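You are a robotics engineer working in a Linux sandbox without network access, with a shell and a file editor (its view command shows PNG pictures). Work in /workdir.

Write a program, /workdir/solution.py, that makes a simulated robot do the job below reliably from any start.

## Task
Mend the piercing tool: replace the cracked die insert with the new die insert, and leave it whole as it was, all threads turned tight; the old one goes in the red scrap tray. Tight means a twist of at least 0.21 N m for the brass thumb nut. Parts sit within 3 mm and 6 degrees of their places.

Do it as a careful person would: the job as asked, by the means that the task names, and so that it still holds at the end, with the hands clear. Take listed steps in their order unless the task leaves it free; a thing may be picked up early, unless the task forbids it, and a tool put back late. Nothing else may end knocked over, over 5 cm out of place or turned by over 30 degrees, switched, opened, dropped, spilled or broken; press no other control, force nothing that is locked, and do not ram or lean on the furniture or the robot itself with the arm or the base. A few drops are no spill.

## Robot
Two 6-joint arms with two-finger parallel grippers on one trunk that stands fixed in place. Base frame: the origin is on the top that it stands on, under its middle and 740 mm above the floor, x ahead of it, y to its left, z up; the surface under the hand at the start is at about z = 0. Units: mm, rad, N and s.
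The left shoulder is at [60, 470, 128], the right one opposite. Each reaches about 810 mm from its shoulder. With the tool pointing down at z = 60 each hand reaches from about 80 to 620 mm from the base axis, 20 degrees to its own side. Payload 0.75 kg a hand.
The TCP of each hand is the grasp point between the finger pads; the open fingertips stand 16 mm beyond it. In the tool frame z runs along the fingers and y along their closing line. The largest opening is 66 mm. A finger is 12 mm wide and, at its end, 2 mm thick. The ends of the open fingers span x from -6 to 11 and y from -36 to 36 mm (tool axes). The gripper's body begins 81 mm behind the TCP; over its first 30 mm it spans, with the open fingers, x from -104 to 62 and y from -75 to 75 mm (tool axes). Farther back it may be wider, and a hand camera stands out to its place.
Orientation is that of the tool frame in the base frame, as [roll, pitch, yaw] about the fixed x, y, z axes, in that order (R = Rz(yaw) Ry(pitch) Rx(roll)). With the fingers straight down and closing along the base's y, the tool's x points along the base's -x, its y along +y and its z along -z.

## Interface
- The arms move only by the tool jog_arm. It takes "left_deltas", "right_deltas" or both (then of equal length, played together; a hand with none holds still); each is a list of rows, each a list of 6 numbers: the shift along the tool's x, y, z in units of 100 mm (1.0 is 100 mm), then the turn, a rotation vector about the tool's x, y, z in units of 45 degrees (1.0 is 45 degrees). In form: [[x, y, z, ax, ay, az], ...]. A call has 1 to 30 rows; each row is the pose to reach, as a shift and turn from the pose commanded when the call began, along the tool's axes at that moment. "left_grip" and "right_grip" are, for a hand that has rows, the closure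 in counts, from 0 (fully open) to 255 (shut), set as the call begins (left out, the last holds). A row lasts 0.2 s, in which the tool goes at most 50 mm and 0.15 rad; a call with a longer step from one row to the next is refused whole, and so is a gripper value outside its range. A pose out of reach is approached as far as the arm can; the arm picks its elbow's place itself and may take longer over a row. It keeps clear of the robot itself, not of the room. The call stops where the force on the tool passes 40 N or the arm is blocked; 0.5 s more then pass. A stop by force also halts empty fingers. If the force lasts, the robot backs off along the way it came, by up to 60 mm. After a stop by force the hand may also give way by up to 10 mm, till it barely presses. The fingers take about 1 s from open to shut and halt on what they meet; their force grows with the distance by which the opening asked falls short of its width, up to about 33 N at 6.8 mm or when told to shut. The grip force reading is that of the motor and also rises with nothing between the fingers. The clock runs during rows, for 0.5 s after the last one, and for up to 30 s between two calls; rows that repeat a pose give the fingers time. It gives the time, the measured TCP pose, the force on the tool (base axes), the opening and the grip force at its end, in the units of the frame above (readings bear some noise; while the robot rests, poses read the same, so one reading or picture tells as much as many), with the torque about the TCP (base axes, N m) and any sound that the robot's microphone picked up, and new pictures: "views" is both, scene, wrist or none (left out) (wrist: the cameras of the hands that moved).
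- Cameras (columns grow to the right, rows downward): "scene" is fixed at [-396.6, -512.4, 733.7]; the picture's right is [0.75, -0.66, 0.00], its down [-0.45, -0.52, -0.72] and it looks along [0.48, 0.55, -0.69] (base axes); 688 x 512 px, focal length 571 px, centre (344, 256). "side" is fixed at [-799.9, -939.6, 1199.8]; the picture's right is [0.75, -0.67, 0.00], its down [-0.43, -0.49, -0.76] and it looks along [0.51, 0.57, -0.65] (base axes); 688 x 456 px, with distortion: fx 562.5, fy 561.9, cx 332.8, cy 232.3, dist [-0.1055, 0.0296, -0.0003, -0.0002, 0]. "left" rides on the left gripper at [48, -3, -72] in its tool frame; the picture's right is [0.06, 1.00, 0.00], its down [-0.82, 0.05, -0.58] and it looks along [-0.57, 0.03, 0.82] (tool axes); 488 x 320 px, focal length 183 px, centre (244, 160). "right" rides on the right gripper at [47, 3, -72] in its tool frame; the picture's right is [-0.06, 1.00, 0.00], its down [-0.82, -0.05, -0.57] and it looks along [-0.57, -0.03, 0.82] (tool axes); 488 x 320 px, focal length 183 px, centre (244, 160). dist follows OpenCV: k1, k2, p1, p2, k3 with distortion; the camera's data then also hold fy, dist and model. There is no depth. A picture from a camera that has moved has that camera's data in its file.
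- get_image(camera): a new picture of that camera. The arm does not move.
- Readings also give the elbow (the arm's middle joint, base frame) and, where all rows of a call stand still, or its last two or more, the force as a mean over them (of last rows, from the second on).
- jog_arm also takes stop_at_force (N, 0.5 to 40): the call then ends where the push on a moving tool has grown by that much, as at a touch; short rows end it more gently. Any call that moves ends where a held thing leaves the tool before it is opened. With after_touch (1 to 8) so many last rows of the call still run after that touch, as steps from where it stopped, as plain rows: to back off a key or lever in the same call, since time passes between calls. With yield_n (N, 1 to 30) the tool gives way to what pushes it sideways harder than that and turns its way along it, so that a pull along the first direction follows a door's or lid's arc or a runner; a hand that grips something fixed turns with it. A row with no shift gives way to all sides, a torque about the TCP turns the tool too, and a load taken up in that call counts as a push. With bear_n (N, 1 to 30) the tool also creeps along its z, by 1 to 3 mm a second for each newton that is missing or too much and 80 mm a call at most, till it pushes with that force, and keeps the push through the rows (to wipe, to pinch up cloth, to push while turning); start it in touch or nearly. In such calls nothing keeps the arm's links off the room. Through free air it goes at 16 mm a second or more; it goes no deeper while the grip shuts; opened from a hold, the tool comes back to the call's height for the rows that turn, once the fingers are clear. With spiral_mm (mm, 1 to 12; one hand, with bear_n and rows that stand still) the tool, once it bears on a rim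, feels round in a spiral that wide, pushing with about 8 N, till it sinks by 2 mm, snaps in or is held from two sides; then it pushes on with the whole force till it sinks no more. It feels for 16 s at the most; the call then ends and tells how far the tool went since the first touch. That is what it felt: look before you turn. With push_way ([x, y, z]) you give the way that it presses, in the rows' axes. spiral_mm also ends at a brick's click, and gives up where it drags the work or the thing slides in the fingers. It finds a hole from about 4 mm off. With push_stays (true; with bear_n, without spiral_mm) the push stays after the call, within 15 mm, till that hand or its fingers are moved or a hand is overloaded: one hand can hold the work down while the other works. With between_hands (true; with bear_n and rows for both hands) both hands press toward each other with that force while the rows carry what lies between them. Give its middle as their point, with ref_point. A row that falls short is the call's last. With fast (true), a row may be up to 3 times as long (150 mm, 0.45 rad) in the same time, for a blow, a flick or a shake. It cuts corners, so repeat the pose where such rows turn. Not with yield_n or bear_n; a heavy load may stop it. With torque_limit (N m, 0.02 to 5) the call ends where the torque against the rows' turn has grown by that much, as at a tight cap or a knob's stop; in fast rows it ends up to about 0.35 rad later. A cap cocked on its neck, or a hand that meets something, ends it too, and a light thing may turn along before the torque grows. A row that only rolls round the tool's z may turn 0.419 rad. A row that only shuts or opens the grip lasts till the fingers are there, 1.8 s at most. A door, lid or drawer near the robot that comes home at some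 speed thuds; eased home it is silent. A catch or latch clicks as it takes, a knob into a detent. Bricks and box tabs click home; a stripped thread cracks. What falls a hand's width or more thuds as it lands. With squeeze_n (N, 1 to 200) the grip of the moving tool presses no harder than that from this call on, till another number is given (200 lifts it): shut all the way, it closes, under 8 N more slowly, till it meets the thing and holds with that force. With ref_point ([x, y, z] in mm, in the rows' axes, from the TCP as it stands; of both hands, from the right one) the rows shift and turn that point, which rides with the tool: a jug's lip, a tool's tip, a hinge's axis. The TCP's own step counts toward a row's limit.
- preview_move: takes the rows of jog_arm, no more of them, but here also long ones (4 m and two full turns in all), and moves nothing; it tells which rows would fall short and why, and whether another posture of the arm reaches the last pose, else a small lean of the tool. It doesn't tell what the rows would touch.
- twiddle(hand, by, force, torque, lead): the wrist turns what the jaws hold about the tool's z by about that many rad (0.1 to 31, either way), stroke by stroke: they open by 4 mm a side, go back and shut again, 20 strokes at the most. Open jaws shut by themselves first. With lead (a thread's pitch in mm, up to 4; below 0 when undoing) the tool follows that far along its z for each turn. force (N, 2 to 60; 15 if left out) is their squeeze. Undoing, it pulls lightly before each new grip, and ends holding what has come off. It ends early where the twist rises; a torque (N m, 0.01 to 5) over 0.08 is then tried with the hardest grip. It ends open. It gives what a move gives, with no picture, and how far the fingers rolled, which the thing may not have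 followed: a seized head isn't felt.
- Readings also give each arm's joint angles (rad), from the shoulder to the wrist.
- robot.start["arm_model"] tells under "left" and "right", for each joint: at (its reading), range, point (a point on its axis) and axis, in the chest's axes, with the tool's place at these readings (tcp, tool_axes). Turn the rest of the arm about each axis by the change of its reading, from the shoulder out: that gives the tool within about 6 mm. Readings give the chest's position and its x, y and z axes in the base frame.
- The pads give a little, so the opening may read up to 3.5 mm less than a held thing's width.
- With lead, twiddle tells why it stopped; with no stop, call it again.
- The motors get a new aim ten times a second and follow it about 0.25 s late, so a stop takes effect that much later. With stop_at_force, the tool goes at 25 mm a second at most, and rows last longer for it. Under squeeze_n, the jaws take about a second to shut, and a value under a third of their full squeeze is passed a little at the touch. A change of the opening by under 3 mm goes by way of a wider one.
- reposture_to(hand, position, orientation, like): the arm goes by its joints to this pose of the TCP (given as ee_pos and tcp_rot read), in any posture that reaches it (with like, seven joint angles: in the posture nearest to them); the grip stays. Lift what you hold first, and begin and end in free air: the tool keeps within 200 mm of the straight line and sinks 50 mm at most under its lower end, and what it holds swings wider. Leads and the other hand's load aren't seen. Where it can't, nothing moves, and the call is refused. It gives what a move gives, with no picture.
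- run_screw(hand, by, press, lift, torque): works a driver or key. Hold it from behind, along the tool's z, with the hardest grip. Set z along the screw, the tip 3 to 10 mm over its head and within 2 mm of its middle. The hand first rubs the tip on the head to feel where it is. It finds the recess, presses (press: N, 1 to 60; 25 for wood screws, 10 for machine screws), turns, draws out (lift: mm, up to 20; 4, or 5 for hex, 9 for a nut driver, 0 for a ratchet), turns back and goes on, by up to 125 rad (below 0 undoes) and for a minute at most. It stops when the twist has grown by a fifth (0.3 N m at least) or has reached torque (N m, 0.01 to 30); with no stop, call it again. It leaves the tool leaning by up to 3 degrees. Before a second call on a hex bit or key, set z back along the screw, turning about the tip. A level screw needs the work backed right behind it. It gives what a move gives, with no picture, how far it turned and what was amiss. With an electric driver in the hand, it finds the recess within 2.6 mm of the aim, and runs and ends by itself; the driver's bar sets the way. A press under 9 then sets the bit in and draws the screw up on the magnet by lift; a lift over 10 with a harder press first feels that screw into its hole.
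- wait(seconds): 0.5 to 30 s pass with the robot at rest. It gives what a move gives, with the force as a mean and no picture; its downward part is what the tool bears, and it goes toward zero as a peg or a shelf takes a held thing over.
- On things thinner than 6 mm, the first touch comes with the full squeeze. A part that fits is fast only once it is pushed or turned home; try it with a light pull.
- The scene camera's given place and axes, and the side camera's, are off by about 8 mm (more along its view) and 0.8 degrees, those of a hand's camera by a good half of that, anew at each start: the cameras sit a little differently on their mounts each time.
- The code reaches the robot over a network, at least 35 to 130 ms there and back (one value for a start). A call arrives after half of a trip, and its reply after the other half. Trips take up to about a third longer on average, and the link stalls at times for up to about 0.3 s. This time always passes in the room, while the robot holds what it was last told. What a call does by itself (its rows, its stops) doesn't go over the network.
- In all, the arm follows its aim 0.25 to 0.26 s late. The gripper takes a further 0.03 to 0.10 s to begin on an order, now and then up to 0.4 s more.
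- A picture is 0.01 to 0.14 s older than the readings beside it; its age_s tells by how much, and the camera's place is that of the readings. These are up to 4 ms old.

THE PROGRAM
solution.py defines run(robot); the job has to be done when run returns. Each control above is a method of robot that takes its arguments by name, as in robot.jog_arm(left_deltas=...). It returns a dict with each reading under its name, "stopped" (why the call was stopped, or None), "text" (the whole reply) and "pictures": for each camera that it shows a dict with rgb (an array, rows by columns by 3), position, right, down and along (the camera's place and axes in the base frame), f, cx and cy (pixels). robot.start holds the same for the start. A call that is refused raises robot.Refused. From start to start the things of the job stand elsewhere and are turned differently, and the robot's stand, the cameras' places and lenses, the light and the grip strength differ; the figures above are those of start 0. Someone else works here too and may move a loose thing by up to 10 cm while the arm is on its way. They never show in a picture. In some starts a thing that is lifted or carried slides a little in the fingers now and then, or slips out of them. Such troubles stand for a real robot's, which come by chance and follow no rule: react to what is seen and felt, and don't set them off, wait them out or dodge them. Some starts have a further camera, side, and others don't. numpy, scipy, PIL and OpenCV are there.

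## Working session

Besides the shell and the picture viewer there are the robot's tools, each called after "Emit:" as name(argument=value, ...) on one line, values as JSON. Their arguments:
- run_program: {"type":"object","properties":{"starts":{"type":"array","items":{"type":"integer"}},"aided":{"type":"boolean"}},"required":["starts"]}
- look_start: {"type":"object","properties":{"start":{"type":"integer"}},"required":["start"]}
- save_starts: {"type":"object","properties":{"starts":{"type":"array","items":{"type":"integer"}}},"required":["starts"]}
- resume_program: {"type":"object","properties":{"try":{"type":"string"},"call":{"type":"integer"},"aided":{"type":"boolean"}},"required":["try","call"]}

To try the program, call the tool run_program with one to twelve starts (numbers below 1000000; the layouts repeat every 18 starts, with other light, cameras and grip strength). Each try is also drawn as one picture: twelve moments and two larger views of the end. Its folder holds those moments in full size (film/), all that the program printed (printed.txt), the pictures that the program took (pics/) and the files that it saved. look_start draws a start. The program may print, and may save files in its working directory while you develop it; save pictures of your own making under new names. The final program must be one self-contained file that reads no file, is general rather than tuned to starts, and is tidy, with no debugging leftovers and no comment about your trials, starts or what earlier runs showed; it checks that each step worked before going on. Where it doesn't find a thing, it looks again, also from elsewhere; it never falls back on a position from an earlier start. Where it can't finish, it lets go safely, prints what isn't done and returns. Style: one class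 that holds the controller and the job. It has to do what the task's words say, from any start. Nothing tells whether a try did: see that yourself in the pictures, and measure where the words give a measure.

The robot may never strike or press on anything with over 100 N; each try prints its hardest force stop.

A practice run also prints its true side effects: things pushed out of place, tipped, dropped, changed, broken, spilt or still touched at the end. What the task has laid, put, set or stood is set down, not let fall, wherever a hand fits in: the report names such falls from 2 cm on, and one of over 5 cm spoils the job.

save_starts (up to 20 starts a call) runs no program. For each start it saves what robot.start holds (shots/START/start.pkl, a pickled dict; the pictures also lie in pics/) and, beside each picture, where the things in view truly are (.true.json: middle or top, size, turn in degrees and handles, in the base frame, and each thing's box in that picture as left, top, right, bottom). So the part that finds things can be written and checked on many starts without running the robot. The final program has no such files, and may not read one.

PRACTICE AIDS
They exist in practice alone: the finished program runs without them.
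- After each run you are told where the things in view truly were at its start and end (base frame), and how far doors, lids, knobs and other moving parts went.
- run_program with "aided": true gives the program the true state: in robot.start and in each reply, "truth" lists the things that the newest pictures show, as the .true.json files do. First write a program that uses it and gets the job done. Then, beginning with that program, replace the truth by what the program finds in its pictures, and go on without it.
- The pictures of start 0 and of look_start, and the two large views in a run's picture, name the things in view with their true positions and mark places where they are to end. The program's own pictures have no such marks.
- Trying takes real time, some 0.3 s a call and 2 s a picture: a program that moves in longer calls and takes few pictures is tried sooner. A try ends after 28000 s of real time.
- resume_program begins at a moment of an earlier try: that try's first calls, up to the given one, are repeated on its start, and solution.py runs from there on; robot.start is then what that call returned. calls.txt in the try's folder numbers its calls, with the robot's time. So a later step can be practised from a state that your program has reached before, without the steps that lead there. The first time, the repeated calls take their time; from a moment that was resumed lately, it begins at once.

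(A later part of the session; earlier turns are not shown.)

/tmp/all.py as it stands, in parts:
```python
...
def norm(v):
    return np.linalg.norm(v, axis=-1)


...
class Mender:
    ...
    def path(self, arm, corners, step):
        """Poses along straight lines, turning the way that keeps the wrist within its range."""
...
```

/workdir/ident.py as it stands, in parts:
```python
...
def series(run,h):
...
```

```bash
cd /workdir && grep -n -E "^[0-9!]" runs/016_start17/dev.txt | grep -v -E "TRAVEL|REST" | awk '{printf "%s; ", $0} END{print ""}' | sed 's/ cpu [0-9]*//g' | cut -c1-3000; head -75 runs/016_start17/dev.txt | cut -c1-170
```

```text
1:0 SURVEY; 14:4 LOCATE piercing tool ; 19:4 VISIT piercing tool ; 24:6 LOCATE scrap tray ; 29:6 VISIT scrap tray ; 33:7 VISIT piercing tool ; 41:11 LOCATE punch holder ; 46:11 VISIT punch holder ; 54:14 LOCATE new die insert ; 59:14 VISIT new die insert ; 65:16 BRING punch punch holder; 66:16 PICK right punch ; 80:27 PUT right punch holder False; 86:29 MATE right punch holder ; 103:41 LET_GO right; 107:45 SCREW first thumb nut -1; 157:109 BRING first thumb nut None; 158:109 PICK right first thumb nut ; 173:119 PUT right None False; 178:121 SET_DOWN right (-150.0 15.0 0.0 | 0.0); 181:123 LET_GO right; 185:127 SCREW second thumb nut -1; 240:196 BRING second thumb nut None; 241:196 PICK left second thumb nut ; 257:207 PUT left None False; 262:209 SET_DOWN left (25.0 -90.0 0.0 | 90.0); 266:212 LET_GO left; 270:216 BRING stripper plate None; 271:216 PICK left stripper plate ; 290:232 PUT left None False; 295:234 SET_DOWN left (125.0 -90.0 0.0 | 0.0); 299:237 LET_GO left; 303:241 BRING cracked die insert scrap tray; 304:241 PICK left cracked die insert ; 321:255 PUT left scrap tray False; 327:257 SET_DOWN left (280.5 0.0 3.0 | 44.9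); 330:259 LET_GO left; 334:263 BRING new die insert piercing tool; 335:263 PICK right new die insert ; 351:273 PUT right piercing tool False; 356:275 MATE right piercing tool ; 372:287 LET_GO right; 376:291 BRING stripper plate piercing tool; 377:291 PICK left stripper plate ; 394:302 PUT left piercing tool False; 399:304 MATE left piercing tool ; 416:317 LET_GO left; 420:321 BRING first thumb nut piercing tool; 421:321 PICK right first thumb nut ; 437:331 PUT right piercing tool False; 442:333 MATE right piercing tool ; 455:343 LET_GO right; 459:347 SCREW first thumb nut 1; 520:422 TIGHTEN right; 542:444 TIGHTEN right; 565:467 TIGHTEN right; 588:490 TIGHTEN right; 611:513 TIGHTEN right; 635:537 TIGHTEN right; 658:560 TIGHTEN right; 682:584 TIGHTEN right; 706:608 TIGHTEN right; 729:631 TIGHTEN right; 753:655 TIGHTEN right; 777:679 TIGHTEN right; 800:702 TIGHTEN right; 824:726 TIGHTEN right; 848:750 TIGHTEN right; 872:774 TIGHTEN right; 896:798 TIGHTEN right; 919:821 TIGHTEN right; 943:845 TIGHTEN right; 965:867 TIGHTEN right; 988:890 TIGHTEN right; 1011:913 TIGHTEN right; 1033:935 TIGHTEN right; 1057:959 TIGHTEN right; 1081:983 TIGHTEN right; 1099:!! 1002 screw RuntimeError("the first thumb nut doesn't turn tight"); 1100:1002 RECOVER; 
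0 SURVEY cpu 1
   leaflet 0.74 (454.9 -99.7 0.0 | -80.6)
   leaflet 0.84 (454.7 -91.0 0.0 | -78.9)
   leaflet 0.84 (454.7 -91.0 0.0 | -78.9)
   leaflet 0.84 (454.7 -91.0 0.0 | -78.9)
0 REST left cpu 4
0 TRAVEL left (363.2 405.5 190.0 | 168.0) cpu 4
     1 move l 14 (363.2 405.5 190.0 | 168.0) miss [-1.1  0.4 -5.4 -0.7  0.8  0.1] Fz -2 o 66.0
1 REST right cpu 4
1 TRAVEL right (363.2 -405.5 190.0 | -168.0) cpu 4
     2 move r 10 (363.2 -405.5 190.0 | -168.0) miss [-1.9  1.1 -2.8  0.6  0.9 -0.2] Fz 2 o 66.0
   leaflet 0.90 (454.2 -92.9 0.0 | -81.4)
   leaflet 0.91 (456.1 -89.2 0.0 | -80.5)
4 LOCATE piercing tool  cpu 7
   sightings piercing tool ['0.78 (179.2 -52.1 -0.0 | 89.4)']
   sightings piercing tool ['0.81 (180.5 -51.4 -0.0 | 89.8)']
   sightings piercing tool ['0.78 (179.7 -52.1 -0.0 | 89.4)']
   sightings piercing tool ['0.79 (180.5 -51.3 -0.0 | 90.0)']
4 VISIT piercing tool  cpu 17
4 REST left cpu 17
4 TRAVEL right (-40.0 -0.1 176.4 | -179.8) cpu 17
     5 move r 16 (-40.0 -0.1 176.4 | -179.8) miss [-2.  -1.7 -3.5 -0.9  0.7  0.1] Fz -4 o 66.0
     6 look r 0.87 419 [ 2.1 -1.9  2.1 -0.3 -0.4  0.4]
6 LOCATE scrap tray  cpu 17
   sightings scrap tray ['0.81 (180.7 207.0 0.0 | 89.1)']
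   sightings scrap tray ['0.80 (179.3 210.3 -0.0 | 89.8)']
   sightings scrap tray ['0.78 (181.1 207.9 0.0 | 89.0)']
   sightings scrap tray ['0.81 (178.7 211.1 0.0 | 89.8)', '0.65 (159.2 216.2 0.0 | 90.1)']
6 VISIT scrap tray  cpu 23
6 REST right cpu 23
6 TRAVEL right (-353.7 -183.7 190.0 | 102.2) cpu 23
     7 move r 16 (-353.7 -183.7 190.0 | 102.2) miss [ 1.2 -0.4 -3.3  0.8 -1.2  0. ] Fz -2 o 66.0
7 VISIT piercing tool  cpu 23
7 TRAVEL left (40.0 0.1 176.4 | 0.2) cpu 23
     8 move l 19 (40.0 0.1 176.4 | 0.2) miss [-0.5 -0.2 -4.9 -0.7 -0.8 -0.1] Fz 6 o 66.0
     9 look l 0.79 389 [ 0.   8.1  2.2  0.5  4.5 -2. ]
9 TRAVEL left (262.4 2.6 114.5 | 45.2) cpu 24
     10 move l 10 (262.4 2.6 114.5 | 45.2) miss [ 1.1  0.8 -0.3 -0.  -0.   0.1] Fz 0 o 66.0
     11 look l 1.00 26 None
       measure scrap tray True 0.86 207 [-0.8 -1.5 -1.4 -0.  -0.2  0. ] (180.1 210.2 -1.4 | 89.8) TRUE [180.0, 210.0, 15.0] yaw -90.0 tilt 0
11 LOCATE punch holder  cpu 24
   sightings punch holder ['1.00 (246.7 -252.1 -0.0 | 89.3)']
   sightings punch holder ['0.97 (250.4 -252.5 0.0 | 90.0)']
   sightings punch holder ['0.96 (247.4 -252.6 -0.0 | 89.4)']
   sightings punch holder ['0.96 (250.7 -252.4 -0.0 | 89.8)', '0.74 (613.1 -366.3 -0.0 | 57.4)', '0.52 (637.4 -250.0 -0.0 | 51.8)']
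11 VISIT punch holder  cpu 29
11 REST left cpu 29
11 TRAVEL left (457.4 -181.4 190.0 | 78.2) cpu 29
     12 move l 12 (457.4 -181.4 190.0 | 78.2) miss [-1.5 -0.1 -4.3  0.5  0.7 -0.3] Fz -3 o 66.0
12 TRAVEL right (-200.5 -66.8 104.6 | 135.2) cpu 29
     13 move r 9 (-200.5 -66.8 104.6 | 135.2) miss [-1.3  0.2 -4.5 -0.1  0.9  0.1] Fz -0 o 66.0
     14 look r 0.99 158 [ 0.8 -0.8  2.2 -1.   0.   0.3]
       measure punch holder True 0.98 134 [-0.7 -3.4  0.3  0.  -0.1  0.5] (250.1 -252.8 0.3 | 89.9) 
14 LOCATE new die insert  cpu 29
   sightings new die insert ['0.98 (49.0 -152.3 -0.0 | 3.9)']
   sightings new die insert ['0.85 (630.5 -332.7 -0.0 | 152.5)', '0.69 (568.0 -312.6 0.0 | 68.2)', '0.64 (639.5 -249.7 0.0 | 67.4)', '0.51 (-133.5 -384.4 0.0 | 112.8)']
   sightings new die insert ['0.98 (49.2 -152.6 -0.0 | 4.0)']
   sightings new die insert ['0.62 (639.6 -249.9 0.0 | 66.3)']
14 VISIT new die insert  cpu 36
14 REST left cpu 36
14 TRAVEL right (-101.6 131.0 103.0 | -179.8) cpu 36
     15 move r 10 (-101.6 131.0 103.0 | -179.8) miss [ 1.  -2.9 -0.8 -0.9  0.3 -0. ] Fz -4 o 66.0
     16 look r 0.92 268 [-2.3 -0.3  1.5 -0.2  0.2 -0.1]
       measure new die insert True 0.65 123 [-0.4 -1.   0.6  0.  -0.   0.4] (48.9 -153.6 0.6 | 4.4) TRUE [50.0, -152.0, 9.0] yaw -175.0 tilt 0
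16 BRING punch punch holder cpu 37
16 PICK right punch  cpu 37
16 REST left cpu 37
16 TRAVEL right (0.0 0.0 137.0 | 150.0) cpu 37
     17 move r 8 (0.0 0.0 137.0 | 150.0) miss [-1.8  0.6  0.4  0.2 -0.1 -0.1] Fz 1 o 66.0
     18 look r 0.88 474 [0.5 1.2 0.2 0.1 0.2 0.1]
     19 move r 4 (0.0 0.0 114.0 | 150.0) miss [ 0.3  0.9  0.3 -0.1  0.1 -0. ] Fz -3 o 36.0
     20 look r 0.88 426 [ 0.3  0.1  0.1 -0.   0.1  0.1]
     21 move r 4 (0.0 0.0 96.0 | 150.0) miss [ 0.5  0.8  0.6  0.1 -0.2  0.1] Fz -3 o 36.0
     22 move r 2 (0.0 0.0 92.0 | 150.0) miss [ 0.5 -0.1 -0.5  0.1  0.1  0.1] Fz 0 o 36.0
     24 touch r 5 (0.5 -0.2 99.5 | 150.1) miss [ 0.4 -0.4 -3.   0.   0.3  0.1] Fz -9 o 20.8
```

```bash
cd /workdir && sed -n '75,122p;150,172p;356,375p;399,419p;442,470p;508,546p' runs/016_start17/dev.txt | cut -c1-150 | sed 's/  */ /g'
```

```text
 24 touch r 5 (0.5 -0.2 99.5 | 150.1) miss [ 0.4 -0.4 -3. 0. 0.3 0.1] Fz -9 o 20.8
 25 touch r 8 (0.5 -0.2 108.5 | 150.1) miss [-0.2 -0.3 -3.2 0. 0.3 -0. ] Fz -10 o 20.8
 26 move r 4 (0.5 -0.2 128.5 | 150.1) miss [ 0.2 -0.6 -4. 0.1 0.3 0. ] Fz 2 o 20.8
 27 look r 0.87 279 [ 0.2 0.5 -0.2 -0. 0.1 -0.1]
 held 0.98 63 [-0.1 0. 1.3 0. 0.7 0.1] at [ 0.9 0. 48.8] TRUE [180.0, -50.0, 101.0] yaw -90.0 tilt 0
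27 PUT right punch holder False cpu 37
27 TRAVEL right (-201.0 -70.3 91.1 | 150.1) cpu 37
 28 move r 12 (-201.0 -70.3 91.1 | 150.1) miss [-0.2 0.7 0.7 0.6 -0.5 0. ] Fz -4 o 20.8
 29 look r 0.96 104 [ 0.1 -0.8 2.3 -1.1 -0.1 -0. ]
 held 0.92 55 [-0. -0.1 0.1 -0. 0.2 0. ] at [ 1. -0. 48.9] TRUE [249.0, -251.0, 67.0] yaw -90.0 tilt 1
 measure punch holder True 1.00 133 [-0.2 -0.1 0.2 -0.1 0. -0.1] (250.2 -253.1 0.5 | 89.8) 
29 MATE right punch holder cpu 37
 30 move r 3 (-201.3 -70.3 82.4 | 150.0) miss [ 0.1 0.3 -0.4 0.2 -0.1 0.3] Fz -4 o 20.8
 31 look r 0.96 93 [ 0. -0.2 1.5 -0.7 0.2 -0.2]
 held 0.93 57 [-0. 0. 0.1 -0. 0.1 0. ] at [ 1. -0. 49.] TRUE [249.0, -250.0, 58.0] yaw -90.0 tilt 1
 measure punch holder True 1.00 133 [-0.1 -0.2 -0. -0.1 0. 0. ] (250.4 -253.2 0.4 | 89.8) 
 32 move r 2 (-201.5 -70.5 76.4 | 150.1) miss [-0.2 -0.6 -1. -0.2 -0. -0.2] Fz -4 o 20.8
 33 look r 0.97 89 None
 held 0.94 59 [-0.1 -0. 0.1 -0. -0. 0. ] at [ 0.9 -0. 49.1] TRUE [251.0, -251.0, 51.0] yaw -90.0 tilt 1
 measure punch holder True 1.00 132 [ 0.3 0.1 0.2 -0.1 0. -0.1] (250.3 -252.8 0.7 | 89.7) 
 34 move r 1 (-201.2 -70.3 74.3 | 150.0) miss [-0.7 0.5 -1.3 0.2 0.1 -0.1] Fz -2 o 20.8
 35 move r 1 (-201.2 -70.3 73.3 | 150.0) miss [ 0.3 -0. 1.6 -0.2 -0.2 0.1] Fz -1 o 20.8
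 36 move r 2 (-201.2 -70.3 72.6 | 150.0) miss [-1.3 0.6 -0.7 0.1 0.2 -0.2] Fz -6 o 20.8
 37 move r 1 (-201.2 -70.3 72.0 | 150.0) miss [ 0.4 0.4 0.4 -0. -0. -0. ] Fz -3 o 20.8
 38 touch r 5 (-200.8 -69.9 65.8 | 150.0) miss [-0.2 -0.8 -0.5 0. 0.2 0.1] Fz 6 o 20.8
 39 touch r 3 (-200.8 -69.9 60.8 | 150.0) miss [-0.2 -0.6 0.2 0. 0.2 0.1] Fz 7 o 20.8
 40 touch r 4 (-200.8 -69.9 55.8 | 150.0) miss [ 0.4 -1.4 0.2 0. 0.2 0.1] Fz 7 o 20.8
 41 touch r 3 (-200.8 -69.9 51.8 | 150.0) miss [ 1. -0.6 1.4 -0. 0.1 0.1] Fz 15 o 20.8
41 LET_GO right cpu 38
 44 move r 7 (-199.7 -70.7 95.4 | 150.0) miss [-0.2 -0.9 0.2 0. 0.1 -0.5] Fz -3 o 35.8
 45 look r 0.99 89 None
 measure punch True 0.87 62 [ 0.6 -0.6 -0.7 -0. -0.1 0.1] (251.1 -250.9 3.4 | 89.9) TRUE [251.0, -249.0, 30.0] yaw -90.0 tilt 0
45 SCREW first thumb nut -1 cpu 38
45 REST left cpu 38
45 TRAVEL right (-55.0 0.0 119.5 | 26.8) cpu 38
 46 move r 26 (-55.0 0.0 119.5 | 26.8) miss [-0.2 0.3 0.6 -0.3 0.1 0.2] Fz -4 o 65.8
 47 look r 0.89 306 [-0.1 0.7 -0.2 -0.3 -0.2 0.1]
 48 move r 8 (-55.0 0.0 82.5 | 26.8) miss [-0.1 -1.2 -0.2 -0.3 0.1 0.2] Fz 2 o 41.9
 49 look r 0.95 212 [-0.1 0.7 -0.2 -0.2 0.1 0. ]
 nut 0.00 -> 0.10 0.89 84 TRUE [180.0, -105.0, 67.0] yaw -90.0 tilt 0
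 50 move r 2 (-55.0 0.0 77.6 | 26.8) miss [-1.2 0.2 -0.8 0.2 0.1 -0.2] Fz -4 o 41.9
 51 move r 1 (-55.0 0.0 77.6 | 26.8) miss [ 1.7 -1.4 1.6 -0.1 -0.3 -0.1] Fz 1 o 41.9
 53 roll -4.45 (-55.5 -1.2 79.9 | -79.2) twist 0.07 o 27.0
 56 roll 4.44 (-55.3 -1.1 80.0 | 27.3) twist -0.03 o 42.0
 57 look r 0.94 208 [-0. 0.3 -0.3 -0.2 0.1 0.1]
 nut 0.98 -> 0.85 0.90 86 TRUE [180.0, -105.0, 68.0] yaw 166.0 tilt 0
 58 move r 1 (-55.0 0.0 78.3 | 26.8) miss [-0.8 0.7 -1.2 0.1 0.2 -0.1] Fz -3 o 42.0
 59 move r 1 (-55.0 0.0 78.3 | 26.8) miss [-0.1 -1.1 -0.1 0. 0. -0.2] Fz -0 o 42.0
 nut 7.00 -> 6.91 0.91 92 TRUE [180.0, -105.0, 74.0] yaw 128.0 tilt 0
 102 move r 1 (-55.0 0.0 84.4 | 26.8) miss [-0.5 -0. 0.2 0. 0. -0.2] Fz -3 o 42.1
 104 roll -4.45 (-56.0 -0.6 85.2 | -78.8) twist 0.08 o 27.7
 107 roll 4.45 (-55.4 -0.5 85.2 | 27.2) twist -0.05 o 41.7
 108 look r 0.96 214 [-0.1 0.2 -0.2 -0.2 -0.1 -0.1]
 nut 7.00 -> 7.39 0.88 87 TRUE [180.0, -105.0, 74.0] yaw 26.0 tilt 0
 109 move r 7 (-55.3 -0.4 127.0 | 27.2) miss [ 0.1 -0.2 -1.1 0.1 0.4 -0.1] Fz -0 o 41.7
109 BRING first thumb nut None cpu 39
109 PICK right first thumb nut cpu 39
109 REST left cpu 39
109 TRAVEL right (-55.0 0.0 129.5 | 150.0) cpu 39
 110 move r 25 (-55.0 0.0 129.5 | 150.0) miss [-0.4 1. 0.4 -0.1 -0.3 0.4] Fz -3 o 65.7
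 111 look r 0.86 373 [-0. 0.4 0.5 0. -0.1 -0.2]
 measure first thumb nut True 0.92 82 [-0.6 0.7 2. 0. 0. 0. ] (179.6 -107.0 68.0 | 89.8) TRUE [180.0, -105.0, 74.0] yaw 26.0 tilt 0
 112 move r 4 (-55.6 0.7 108.5 | 150.0) miss [ 0. -0.5 1.1 -0.1 -0.1 -0.1] Fz -3 o 41.7
 113 look r 0.89 357 [ 0.1 0. -0. -0.1 0.1 0. ]
 measure first thumb nut True 0.91 86 [-0.2 0.1 0.2 -0. -0. -0. ] (179.5 -107.2 68.3 | 89.8) TRUE [180.0, -105.0, 74.0] yaw 26.0 tilt 0
 114 move r 4 (-55.8 0.8 90.8 | 150.0) miss [-0.4 0. -0.2 -0. 0. 0. ] Fz -4 o 41.7
 115 move r 2 (-55.8 0.8 86.8 | 150.0) miss [ 0.3 -0. 0.7 -0. -0.2 0.2] Fz 0 o 41.7
 117 touch r 5 (-55.7 0.5 95.5 | 150.1) miss [ 0.2 0.1 -1.5 0.1 0.3 0.1] Fz -10 o 27.9
 118 move r 4 (-55.7 0.5 116.5 | 150.1) miss [ 0.3 -0.1 -2.9 0.1 0.3 0.1] Fz -0 o 27.9
 119 look r 0.85 291 [ 0.3 0.3 0.3 -0.1 0.1 -0. ]
 held 0.92 70 [-0.3 -0. 0.3 -0.1 0.1 0. ] at [ 0. 0. 19.5] TRUE [180.0, -105.0, 101.0] yaw 28.0 tilt 0
275 MATE right piercing tool cpu 47
 276 move r 4 (0.2 -0.0 67.2 | -179.9) miss [ 0.3 -0.7 0.8 0.1 -0.2 -0.1] Fz -5 o 35.8
 277 look r 0.98 243 [-0.1 -0.1 -0.1 0. 0. 0.1]
 held 0.94 168 [-0. -0. -0. 0. -0.1 0. ] at [ 0.2 0. 20.1] TRUE [181.0, -50.0, 56.0] yaw -90.0 tilt 0
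 278 move r 3 (0.2 -0.0 61.1 | -179.9) miss [-1.9 0.4 -0.4 0. 0.2 -0. ] Fz -6 o 35.8
 279 look r 0.95 264 [ 0.1 0.4 0.1 -0. 0.1 0. ]
 held 0.96 171 [-0. -0. 0. 0. -0.1 0. ] at [ 0.2 0. 20.1] TRUE [180.0, -51.0, 50.0] yaw -90.0 tilt 0
 280 move r 2 (0.2 -0.0 58.6 | -179.9) miss [ 0.4 -0.6 0.4 0. 0.1 -0. ] Fz -5 o 35.8
 281 move r 1 (0.2 -0.0 57.6 | -179.9) miss [ 1.4 0.4 1.4 0. -0.1 -0.1] Fz -2 o 35.8
 282 move r 2 (0.2 -0.0 56.9 | -179.9) miss [-0.3 -1.1 -1.4 -0. -0.1 -0. ] Fz -6 o 35.8
 283 move r 1 (0.2 -0.0 56.3 | -179.9) miss [ 0.9 0.1 1.6 -0. -0.1 0.1] Fz -0 o 35.8
 284 move r 2 (0.2 -0.0 55.9 | -179.9) miss [ 0.1 -0.1 -1.5 0. 0. 0.2] Fz -2 o 35.8
 285 touch r 3 (0.2 -0.1 50.1 | -179.6) miss [-0.4 0.3 -0.7 -0. 0.2 -0.1] Fz 4 o 35.8
 286 look r 0.95 265 [-0.1 0.5 0.1 -0. 0. 0.1]
 held 0.93 167 [ 0. 0. -0.1 0. 0. -0. ] at [ 0.2 0. 20. ] TRUE [180.0, -50.0, 38.0] yaw -90.0 tilt 0
 287 touch r 5 (0.2 -0.1 42.1 | -179.6) miss [ 0.2 -0.1 3.3 0.1 0.1 0. ] Fz 15 o 35.8
287 LET_GO right cpu 47
 290 move r 7 (0.4 -0.1 87.5 | -179.6) miss [ 0.6 -0.3 -5.3 0.1 0.5 -0. ] Fz 1 o 49.8
 291 look r 0.93 268 [-0. 0.2 0.1 0.1 0. -0. ]
 measure new die insert True 0.97 194 [ 0. -0. 0.3 0. -0.1 0.1] (180.6 -51.2 25.7 | 90.2) TRUE [180.0, -50.0, 34.0] yaw -90.0 tilt 0
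304 MATE left piercing tool cpu 48
 305 move l 2 (-0.0 0.2 103.3 | 0.1) miss [ 0.4 -0.6 0.8 -0.4 -0. -0. ] Fz -6 o 35.8
 306 look l 1.00 111 [-0.4 0.6 0.1 -0.3 -0.2 0. ]
 held 0.91 184 [-0.1 -0.2 1. -0. -0.8 -0.2] at [ 0.1 0. 18.3] TRUE [180.0, -50.0, 92.0] yaw -90.0 tilt 1
 307 move l 2 (-0.0 0.0 98.3 | -0.1) miss [ 0.2 0.6 8.5 0. 0.7 -0.3] Fz -7 o 35.8
 308 look l 1.00 109 [-0.2 0.4 0.2 -0.2 -0.1 0. ]
 held 0.92 184 [ 0. -0. 0. -0. -0. 0.] at [ 0.1 0. 18.3] TRUE [179.0, -50.0, 95.0] yaw -90.0 tilt 1
 309 move l 7 (-0.0 0.0 95.8 | -0.1) miss [ 0.7 -0.3 5.7 -0.2 0.4 0.1] Fz -8 o 35.8
 310 move l 5 (-0.0 0.0 94.8 | -0.1) miss [ 0. 0.1 -0.6 0. 0.1 0. ] Fz -2 o 35.8
 311 touch l 5 (-0.0 0.1 87.3 | -0.1) miss [-0. 0.1 0.2 -0.1 0.1 0. ] Fz 3 o 35.8
 312 look l 1.00 110 [ 0.1 0.6 -0.2 -0.1 -0.1 0. ]
 held 0.91 183 [ 0.1 -0. -0. -0. 0.1 0. ] at [ 0.2 0. 18.3] TRUE [180.0, -50.0, 75.0] yaw -90.0 tilt 0
 313 touch l 4 (-0.0 0.1 82.3 | -0.1) miss [-0.5 -0.1 -1.2 0.3 -0.1 0.1] Fz 3 o 35.8
 314 touch l 3 (-0.0 0.1 77.3 | -0.1) miss [ 0.1 -0.7 -0.7 0. -0.1 -0.1] Fz -2 o 35.8
 315 touch l 3 (-0.0 0.1 72.3 | -0.1) miss [ 0.2 -0. -1.3 -0.1 0.1 -0. ] Fz -0 o 35.8
 316 touch l 3 (-0.0 0.1 67.3 | -0.1) miss [-0.3 -0.3 -0. -0.2 0.1 -0. ] Fz 3 o 35.8
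 317 touch l 4 (-0.0 0.1 62.3 | -0.1) miss [-0.3 -0.2 3.1 0.2 0.1 0.1] Fz 4 o 35.8
317 LET_GO left cpu 49
 320 move l 7 (-0.9 -0.4 108.0 | -0.0) miss [ -0.4 -0.1 -10.1 0.2 -0.8 -0.1] Fz -2 o 49.8
 321 look l 0.98 167 [-0. -0.4 0.1 0.2 0. 0.1]
 measure stripper plate True 0.92 175 [-0.1 -0.3 0.1 0. -0.3 -0. ] (180.9 -51.7 47.2 | 89.9) TRUE [180.0, -51.0, 53.0] yaw -90.0 tilt 0
333 MATE right piercing tool cpu 50
 334 move r 4 (-56.6 1.1 103.5 | 150.0) miss [ 0.2 -0.1 0.8 -0.1 -0.1 0.1] Fz 2 o 27.0
 335 look r 0.88 302 [-0.4 0.6 0. -0.4 -0.3 -0.1]
 held 0.97 69 [ 0.1 0. -0.3 -0. -0.1 -0. ] at [-1.9 -0.1 17.2] TRUE [180.0, -105.0, 95.0] yaw 33.0 tilt 0
 336 move r 3 (-56.5 1.0 97.2 | 150.0) miss [-0.6 -0.2 0.2 -0.3 -0.2 -0.1] Fz -2 o 27.0
 337 look r 0.86 289 [-0.3 0.6 -0.1 -0.3 -0.1 -0.1]
 held 0.92 65 [ 0.2 -0.1 -0.2 0. 0. 0. ] at [-1.7 -0.2 17. ] TRUE [181.0, -106.0, 88.0] yaw 33.0 tilt 0
 338 move r 2 (-56.3 1.0 94.5 | 150.0) miss [-0.7 -0.5 -1.6 0.2 0.3 0. ] Fz -2 o 27.0
 339 move r 1 (-56.3 1.0 93.5 | 150.0) miss [ 0.2 -0.7 -0.3 -0.1 0.1 -0.1] Fz -3 o 27.0
 340 move r 1 (-56.3 1.0 92.8 | 150.0) miss [ 0.7 0.3 0.3 0.2 -0. -0. ] Fz 0 o 27.0
 341 move r 1 (-56.3 1.0 92.2 | 150.0) miss [-0.1 -0.4 -0.2 -0.1 -0. -0. ] Fz -3 o 27.0
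 342 touch r 4 (-56.4 0.6 86.0 | 150.0) miss [-0.6 0.9 0.4 0.1 -0.2 0.1] Fz 4 o 27.0
 343 touch r 5 (-56.4 0.6 80.0 | 150.0) miss [ 0.1 0.9 3.8 -0.1 -0.2 0. ] Fz 14 o 27.0
343 LET_GO right cpu 50
 346 move r 7 (-56.6 1.7 125.9 | 150.0) miss [ 0. -0.2 -1.4 -0.1 0. 0.1] Fz -0 o 42.1
 347 look r 0.92 341 [-0.4 0.8 0.5 -0.3 -0.3 -0.2]
 measure first thumb nut True 0.89 81 [-0.2 0.3 -0.4 0. 0.1 0. ] (179.5 -106.5 66.5 | 89.9) TRUE [180.0, -105.0, 74.0] yaw 34.0 tilt 0
347 SCREW first thumb nut 1 cpu 50
347 REST left cpu 50
347 TRAVEL right (-55.0 0.0 126.5 | -78.2) cpu 50
 348 move r 27 (-55.0 0.0 126.5 | -78.2) miss [-1. -0.2 1.1 0.1 -0.1 0.1] Fz 2 o 66.0
 349 look r 0.92 595 [-0.9 0.9 0.6 -0.4 -0.6 0.2]
 350 move r 9 (-55.0 0.0 89.5 | -78.2) miss [-0.7 -0.6 2.1 -0.1 -0.2 -0.4] Fz -1 o 42.0
 351 look r 0.80 531 [-0.6 0.5 0.5 -0.1 -0.7 0.1]
 nut 7.00 -> 8.29 0.89 89 TRUE [180.0, -105.0, 74.0] yaw 34.0 tilt 0
 352 move r 2 (-55.0 0.0 85.8 | -78.2) miss [ 0.3 -0.3 -0.8 0.1 -0.1 -0.1] Fz -4 o 42.0
 354 touch r 1 (-55.0 -0.1 83.8 | -78.2) miss [ 0.6 -0.1 1.2 -0. -0.2 -0. ] Fz 7 o 26.9
 355 roll 4.45 (-54.5 0.6 83.2 | 27.1) twist -0.02 o 26.9
 358 roll -4.46 (-54.3 0.6 83.4 | -78.7) twist -0.00 o 41.9
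 410 roll -4.43 (-54.8 0.1 80.1 | -78.7) twist -0.07 o 42.0
 411 look r 0.66 398 [-0.6 0.6 0. -0.3 -0.7 0.1]
 nut 0.91 -> 0.82 0.91 93 TRUE [180.0, -105.0, 67.0] yaw 159.0 tilt 0
 412 move r 1 (-55.0 0.0 78.3 | -78.2) miss [-0.9 0.1 -0.2 -0.1 -0. 0.2] Fz -4 o 42.0
 413 move r 1 (-55.0 0.0 78.3 | -78.2) miss [-0.4 1.2 0.4 0.2 -0.1 0.2] Fz -2 o 42.0
 415 roll 2.03 (-54.3 -0.2 78.8 | 166.0) twist -0.03 o 27.0
 418 roll -2.02 (-54.3 -0.1 78.9 | -79.1) twist -0.02 o 42.0
 419 look r 0.64 389 [-0.2 0.8 0.3 -0.3 -0.8 0.1]
 nut 0.42 -> 0.44 0.86 89 TRUE [180.0, -105.0, 67.0] yaw 52.0 tilt 0
 420 move r 1 (-55.0 0.0 77.9 | -78.2) miss [ 0.5 0.4 1. 0.2 -0.2 0.2] Fz 0 o 42.0
 # 422 ['stopped in row 14 (right hand): the torque grew by the amount asked; the commanded pose is now the measured one']
 422 roll 2.03 (-54.8 0.0 78.8 | -131.2) twist 0.25 o 28.9
422 TIGHTEN right cpu 57
 423 roll 0.03 (-54.8 0.1 78.8 | -131.0) twist -0.07 o 28.9
 424 roll 0.03 (-54.8 0.0 78.8 | -131.2) twist -0.32 o 28.9
 425 roll 0.03 (-54.8 0.0 78.8 | -132.7) twist -0.38 o 28.9
 426 roll 0.03 (-54.8 0.0 78.8 | -133.7) twist -0.39 o 29.0
 427 roll 0.03 (-54.7 0.1 78.9 | -134.8) twist -0.46 o 29.0
 428 roll 0.03 (-54.6 0.2 78.8 | -136.5) twist -0.46 o 29.0
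 429 roll 0.03 (-54.6 0.2 78.8 | -138.2) twist -0.31 o 29.0
 430 roll 0.03 (-54.6 0.2 78.8 | -139.8) twist -0.26 o 29.0
 431 roll 0.03 (-54.6 0.2 78.7 | -141.2) twist -0.29 o 29.0
 432 roll 0.03 (-54.6 0.2 78.7 | -142.9) twist -0.23 o 29.0
 433 roll 0.03 (-54.7 0.2 78.7 | -144.5) twist -0.25 o 28.9
 434 roll 0.03 (-54.7 0.2 78.7 | -146.0) twist -0.19 o 28.9
 435 roll 0.03 (-54.8 0.1 78.7 | -147.5) twist -0.18 o 28.9
 436 roll 0.03 (-54.8 0.1 78.7 | -148.8) twist -0.17 o 28.7
 437 roll 0.03 (-55.1 0.0 78.7 | -151.2) twist 0.04 o 28.2
 438 roll 0.03 (-55.5 -0.2 78.6 | -152.6) twist 0.00 o 27.9
 441 roll -1.28 (-55.7 0.4 78.6 | -78.7) twist 0.03 o 41.9
 442 look r 0.63 387 [-0.3 0.9 0.2 -0.3 -0.6 0.1]
 nut 0.18 -> 0.45 0.85 87 TRUE [180.0, -105.0, 67.0] yaw -5.0 tilt 0
 # 444 ['stopped in row 3 (right hand): the torque grew by the amount asked; the commanded pose is now the measured one']
 444 roll 2.03 (-54.1 0.5 78.7 | -78.3) twist 0.02 o 27.2
444 TIGHTEN right cpu 58
 445 roll 0.03 (-54.1 0.5 78.7 | -78.3) twist -0.34 o 27.0
 446 roll 0.03 (-54.1 0.5 78.7 | -78.4) twist -0.57 o 27.0
 447 roll 0.03 (-54.1 0.5 78.7 | -79.7) twist -0.67 o 27.0
 448 roll 0.03 (-54.1 0.5 78.7 | -81.2) twist -0.63 o 27.0
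```

```bash
cd /workdir && grep -o "twist -[0-9.]*" runs/016_start17/dev.txt | sort | tail -2; grep "#" runs/016_*/dev.txt | grep -v "torque grew" | cut -c1-220 | head; cat > t22.py <<'E'
from ident import *
import sys
ch,S=series(sys.argv[1],sys.argv[2]); a,b=int(sys.argv[3]),int(sys.argv[4])
np.set_printoptions(precision=1,formatter={'float':lambda x:'%6.1f'%x})
for p,s in zip(S,S[1:]):
    if a<=s.n<=b and len(s.path)>1:
        j=[0,1,2,4]
        print(s.n,'%2d'%len(s.path),'r%3.0f'%norm((s.T[:3,3]-ch.points[1])[:2]),'dq',((s.q-p.q)*1000)[j],'pre',((s.path[-2]-s.q)*1000)[j],'post',((s.qc-s.q)*1000)[j],'dt %.1f'%(s.t-p.t-.2*len(s.path)))
E
python3 t22.py 16:17 right 273 291; python3 t22.py 16:17 left 296 321
```

```text
twist -0.80
twist -0.84
runs/016_start0/dev.txt:   # 267 ["right hand out of reach, approached as far as the arm can: row 2 (row 2: the arm would meet the robot's body; short by 5.0 mm and 0.017 rad)"]
runs/016_start0/dev.txt:   # 269 ["right hand out of reach, approached as far as the arm can: row 1 (row 1: the arm would meet the robot's body; short by 8.0 mm and 0.017 rad)"]
runs/016_start0/dev.txt:   # 270 ["right hand out of reach, approached as far as the arm can: row 1 (row 1: the arm would meet the robot's body; short by 7.0 mm and 0.017 rad)"]
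runs/016_start0/dev.txt:   # 271 ["right hand out of reach, approached as far as the arm can: row 1 (row 1: the arm would meet the robot's body; short by 7.0 mm and 0.017 rad)"]
runs/016_start0/dev.txt:   # 283 ["right hand out of reach, approached as far as the arm can: row 3 (row 3: the arm would meet the robot's body; short by 6.0 mm and 0.0 rad)"]
runs/016_start0/dev.txt:   # 285 ["right hand out of reach, approached as far as the arm can: row 1 (row 1: the arm would meet the robot's body; short by 8.0 mm and 0.017 rad)"]
runs/016_start0/dev.txt:   # 286 ["right hand out of reach, approached as far as the arm can: row 1 (row 1: the arm would meet the robot's body; short by 7.0 mm and 0.017 rad)"]
runs/016_start0/dev.txt:   # 287 ["right hand out of reach, approached as far as the arm can: row 1 (row 1: the arm would meet the robot's body; short by 8.0 mm and 0.017 rad)"]
runs/016_start0/dev.txt:   # 299 ["right hand out of reach, approached as far as the arm can: row 3 (row 3: the arm would meet the robot's body; short by 5.0 mm and 0.0 rad)"]
runs/016_start0/dev.txt:   # 301 ["right hand out of reach, approached as far as the arm can: row 1 (row 1: the arm would meet the robot's body; short by 8.0 mm and 0.017 rad)"]
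274 21 r436 dq [-311.8  316.5 -522.2  204.6] pre [  -4.7    4.5  -10.6   -5.5] post [  -2.3  -11.5   -3.0   -1.9] dt 0.9
276  7 r437 dq [  -3.1   16.7   14.5  -32.6] pre [  -2.0    5.1    7.8   -5.7] post [   0.5  -11.0    0.2   -2.1] dt 0.6
278  6 r435 dq [   2.7    7.1   14.6  -14.6] pre [   2.0    7.8    0.9   -6.2] post [  -0.8   -8.2   -6.7   -2.6] dt 0.7
280  5 r437 dq [  -1.0    7.9   -6.0   -3.8] pre [   0.3    4.6   -7.8   -9.3] post [   0.3  -11.4    0.1   -5.9] dt 0.7
281  4 r438 dq [   2.5    0.3   -0.5   -2.7] pre [   0.7  -11.7   11.6  -12.2] post [  -2.0  -10.8    4.0   -8.6] dt 0.6
282  5 r437 dq [  -3.9    1.5   10.5  -12.2] pre [  -1.1    4.8    5.1   -4.4] post [   1.4  -11.4   -2.3   -0.9] dt 0.5
283  4 r437 dq [   3.4   -1.0   -7.3    8.3] pre [   1.8  -10.5   -4.0   -3.5] post [  -0.7   -9.8    3.7   -7.1] dt 0.6
284  5 r437 dq [  -1.1    4.1    6.0   -7.9] pre [  -2.4    3.0    7.9   -5.5] post [   0.0  -13.2    0.4   -2.0] dt 0.5
285  6 r436 dq [   0.8    7.6    6.2  -11.0] pre [  -0.5    2.6    8.5   -8.5] post [  -0.7    2.6    8.5   -8.5] dt 0.6
287  8 r436 dq [  -2.0    6.9    4.1  -11.4] pre [  -1.7    6.7   16.7  -21.0] post [   0.9    6.7   16.7  -21.0] dt 0.7
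288  2 r436 dq [   0.2   -0.1    0.1   -0.1] pre [  -0.2   -4.7    0.7   -3.5] post [  -0.2   -4.7    0.7   -3.5] dt 0.5
289  3 r436 dq [  -0.0   -0.2   -0.1    0.3] pre [  -0.2   -4.5    0.8   -3.8] post [  -0.2   -4.5    0.8   -3.8] dt 1.7
290 10 r437 dq [   0.1  -41.8  -67.3  117.6] pre [  -1.3  -35.9   -1.9    1.6] post [  -0.9  -19.8    5.7   -1.9] dt 0.5
297  7 r459 dq [   0.2   28.5   16.3  -47.9] pre [   0.7   12.9   10.7   -4.0] post [  -1.9   -3.1    3.1   -0.4] dt 0.7
298  5 r456 dq [  -0.8    3.1   11.7   -7.6] pre [  -1.1   14.4    7.3   -7.5] post [  -1.5   -1.6   -0.5   -3.8] dt 0.6
299  4 r457 dq [   0.1   -0.1   -1.9   -5.2] pre [   1.1   14.6   -7.7   -5.0] post [  -1.6   -1.4    0.1   -1.4] dt 0.6
300  3 r457 dq [  -0.4   -0.4    0.7   -1.2] pre [  -1.2   -1.1   -0.6   -0.2] post [  -1.2   -1.1   -0.6   -0.2] dt 0.9
301 10 r455 dq [  -0.4  -56.3  -43.6  111.3] pre [  -1.0  -37.2  -14.1    3.5] post [  -2.1  -21.2   -6.5   -0.1] dt 0.6
303 13 r545 dq [ 261.6  287.7 -682.2  392.6] pre [  -0.4  -54.3    7.1   -3.1] post [  -3.1  -38.1   -0.9    0.6] dt 0.9
305  5 r543 dq [  -2.3  -33.4   76.0  -69.9] pre [  -6.9  -51.2    6.0   -3.7] post [  -4.1  -35.3   -1.6   -0.1] dt 0.7
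307  5 r543 dq [  -1.3    0.6  -10.1   11.3] pre [  -5.6   -4.0   -9.6    0.4] post [  -3.1  -20.0   -1.9   -3.3] dt 0.7
309 10 r543 dq [  -0.2    5.7    7.6   -7.5] pre [  -2.4    4.0    3.7   -8.1] post [  -2.8  -12.1   -3.8   -4.6] dt 0.7
310  8 r544 dq [   0.2   10.7    5.3  -10.6] pre [  -2.6    3.5   -0.4   -2.4] post [  -3.1  -12.8   -7.6    1.0] dt 0.5
311  8 r544 dq [   0.8    1.3   20.0  -23.5] pre [  -3.5    5.0   -1.3   -1.3] post [  -3.3    5.0   -1.3   -1.3] dt 0.6
313  7 r544 dq [  -2.5   10.6    2.3   -7.7] pre [  -3.1   -2.9    8.2   -8.0] post [  -0.5   -3.0    8.2   -8.0] dt 0.7
314  6 r544 dq [   0.6   -0.6   16.2  -16.6] pre [   1.2  -31.5    3.9   -6.0] post [  -1.4  -31.4    3.9   -6.0] dt 0.6
315  6 r543 dq [   1.4   -0.5   19.8  -23.3] pre [   0.3    4.4   -5.6    3.4] post [  -2.3    4.5   -5.6    3.4] dt 0.5
316  6 r544 dq [   0.5    4.6    4.2   -9.2] pre [  -2.7    3.4    0.6   -1.5] post [  -2.5    3.4    0.6   -1.5] dt 0.6
317  7 r544 dq [  -2.2    2.1    2.7   -3.8] pre [  -3.0    5.2    7.8  -11.4] post [  -0.4    5.2    7.8  -11.5] dt 0.6
318  2 r544 dq [   0.3    1.6   -3.0    3.1] pre [  -2.3    0.3   -3.1   -3.9] post [  -2.3    0.3   -3.1   -3.9] dt 0.5
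319  3 r545 dq [  -0.6   -1.2   -0.2   -2.5] pre [  -1.7    1.5   -2.9   -1.4] post [  -1.7    1.5   -2.9   -1.4] dt 0.8
320 10 r545 dq [  -0.4   -2.2 -103.0  119.5] pre [  -2.6  -33.3  -12.8    6.8] post [  -2.6  -17.2   -5.4    3.3] dt 0.5
```

```bash
cd /workdir; ls; wc -l src/*.py; nproc
```

```text
__pycache__
chk.py
ck_bare.pkl
ck_insert.pkl
ck_nut.pkl
ck_nutoff.pkl
ck_nuton.pkl
ck_plate.pkl
ck_snug.pkl
core.py
devlib.py
devx.py
dry.py
dump.py
exp1.py
exp2.py
exp3.py
exp4.py
exp5.py
exp6.py
exp7.py
exp8.py
exp9.py
fing.py
finger.pkl
full.py
hand_obs.pkl
ident.py
leaf.npy
logs.py
mk.sh
mont.py
pics
rec.py
runs
shotlib.py
shots
solution.py
src
src_old
start0
t1.py
t10.py
t11.py
t12.py
t13.py
t14.py
t15.py
t16.py
t17.py
t18.py
t19.py
t2.py
t20.py
t21.py
t22.py
t3.py
t4.py
t5.py
t6.py
t7.py
t8.py
t9.py
v
  140 src/a_geom.py
  170 src/b_fit.py
   29 src/c_fingers.py
   86 src/d_arm.py
   60 src/e_parts.py
  110 src/f_search.py
  214 src/g_control.py
   76 src/h_plan.py
  183 src/i_see.py
  298 src/j_job.py
 1366 total
2
```

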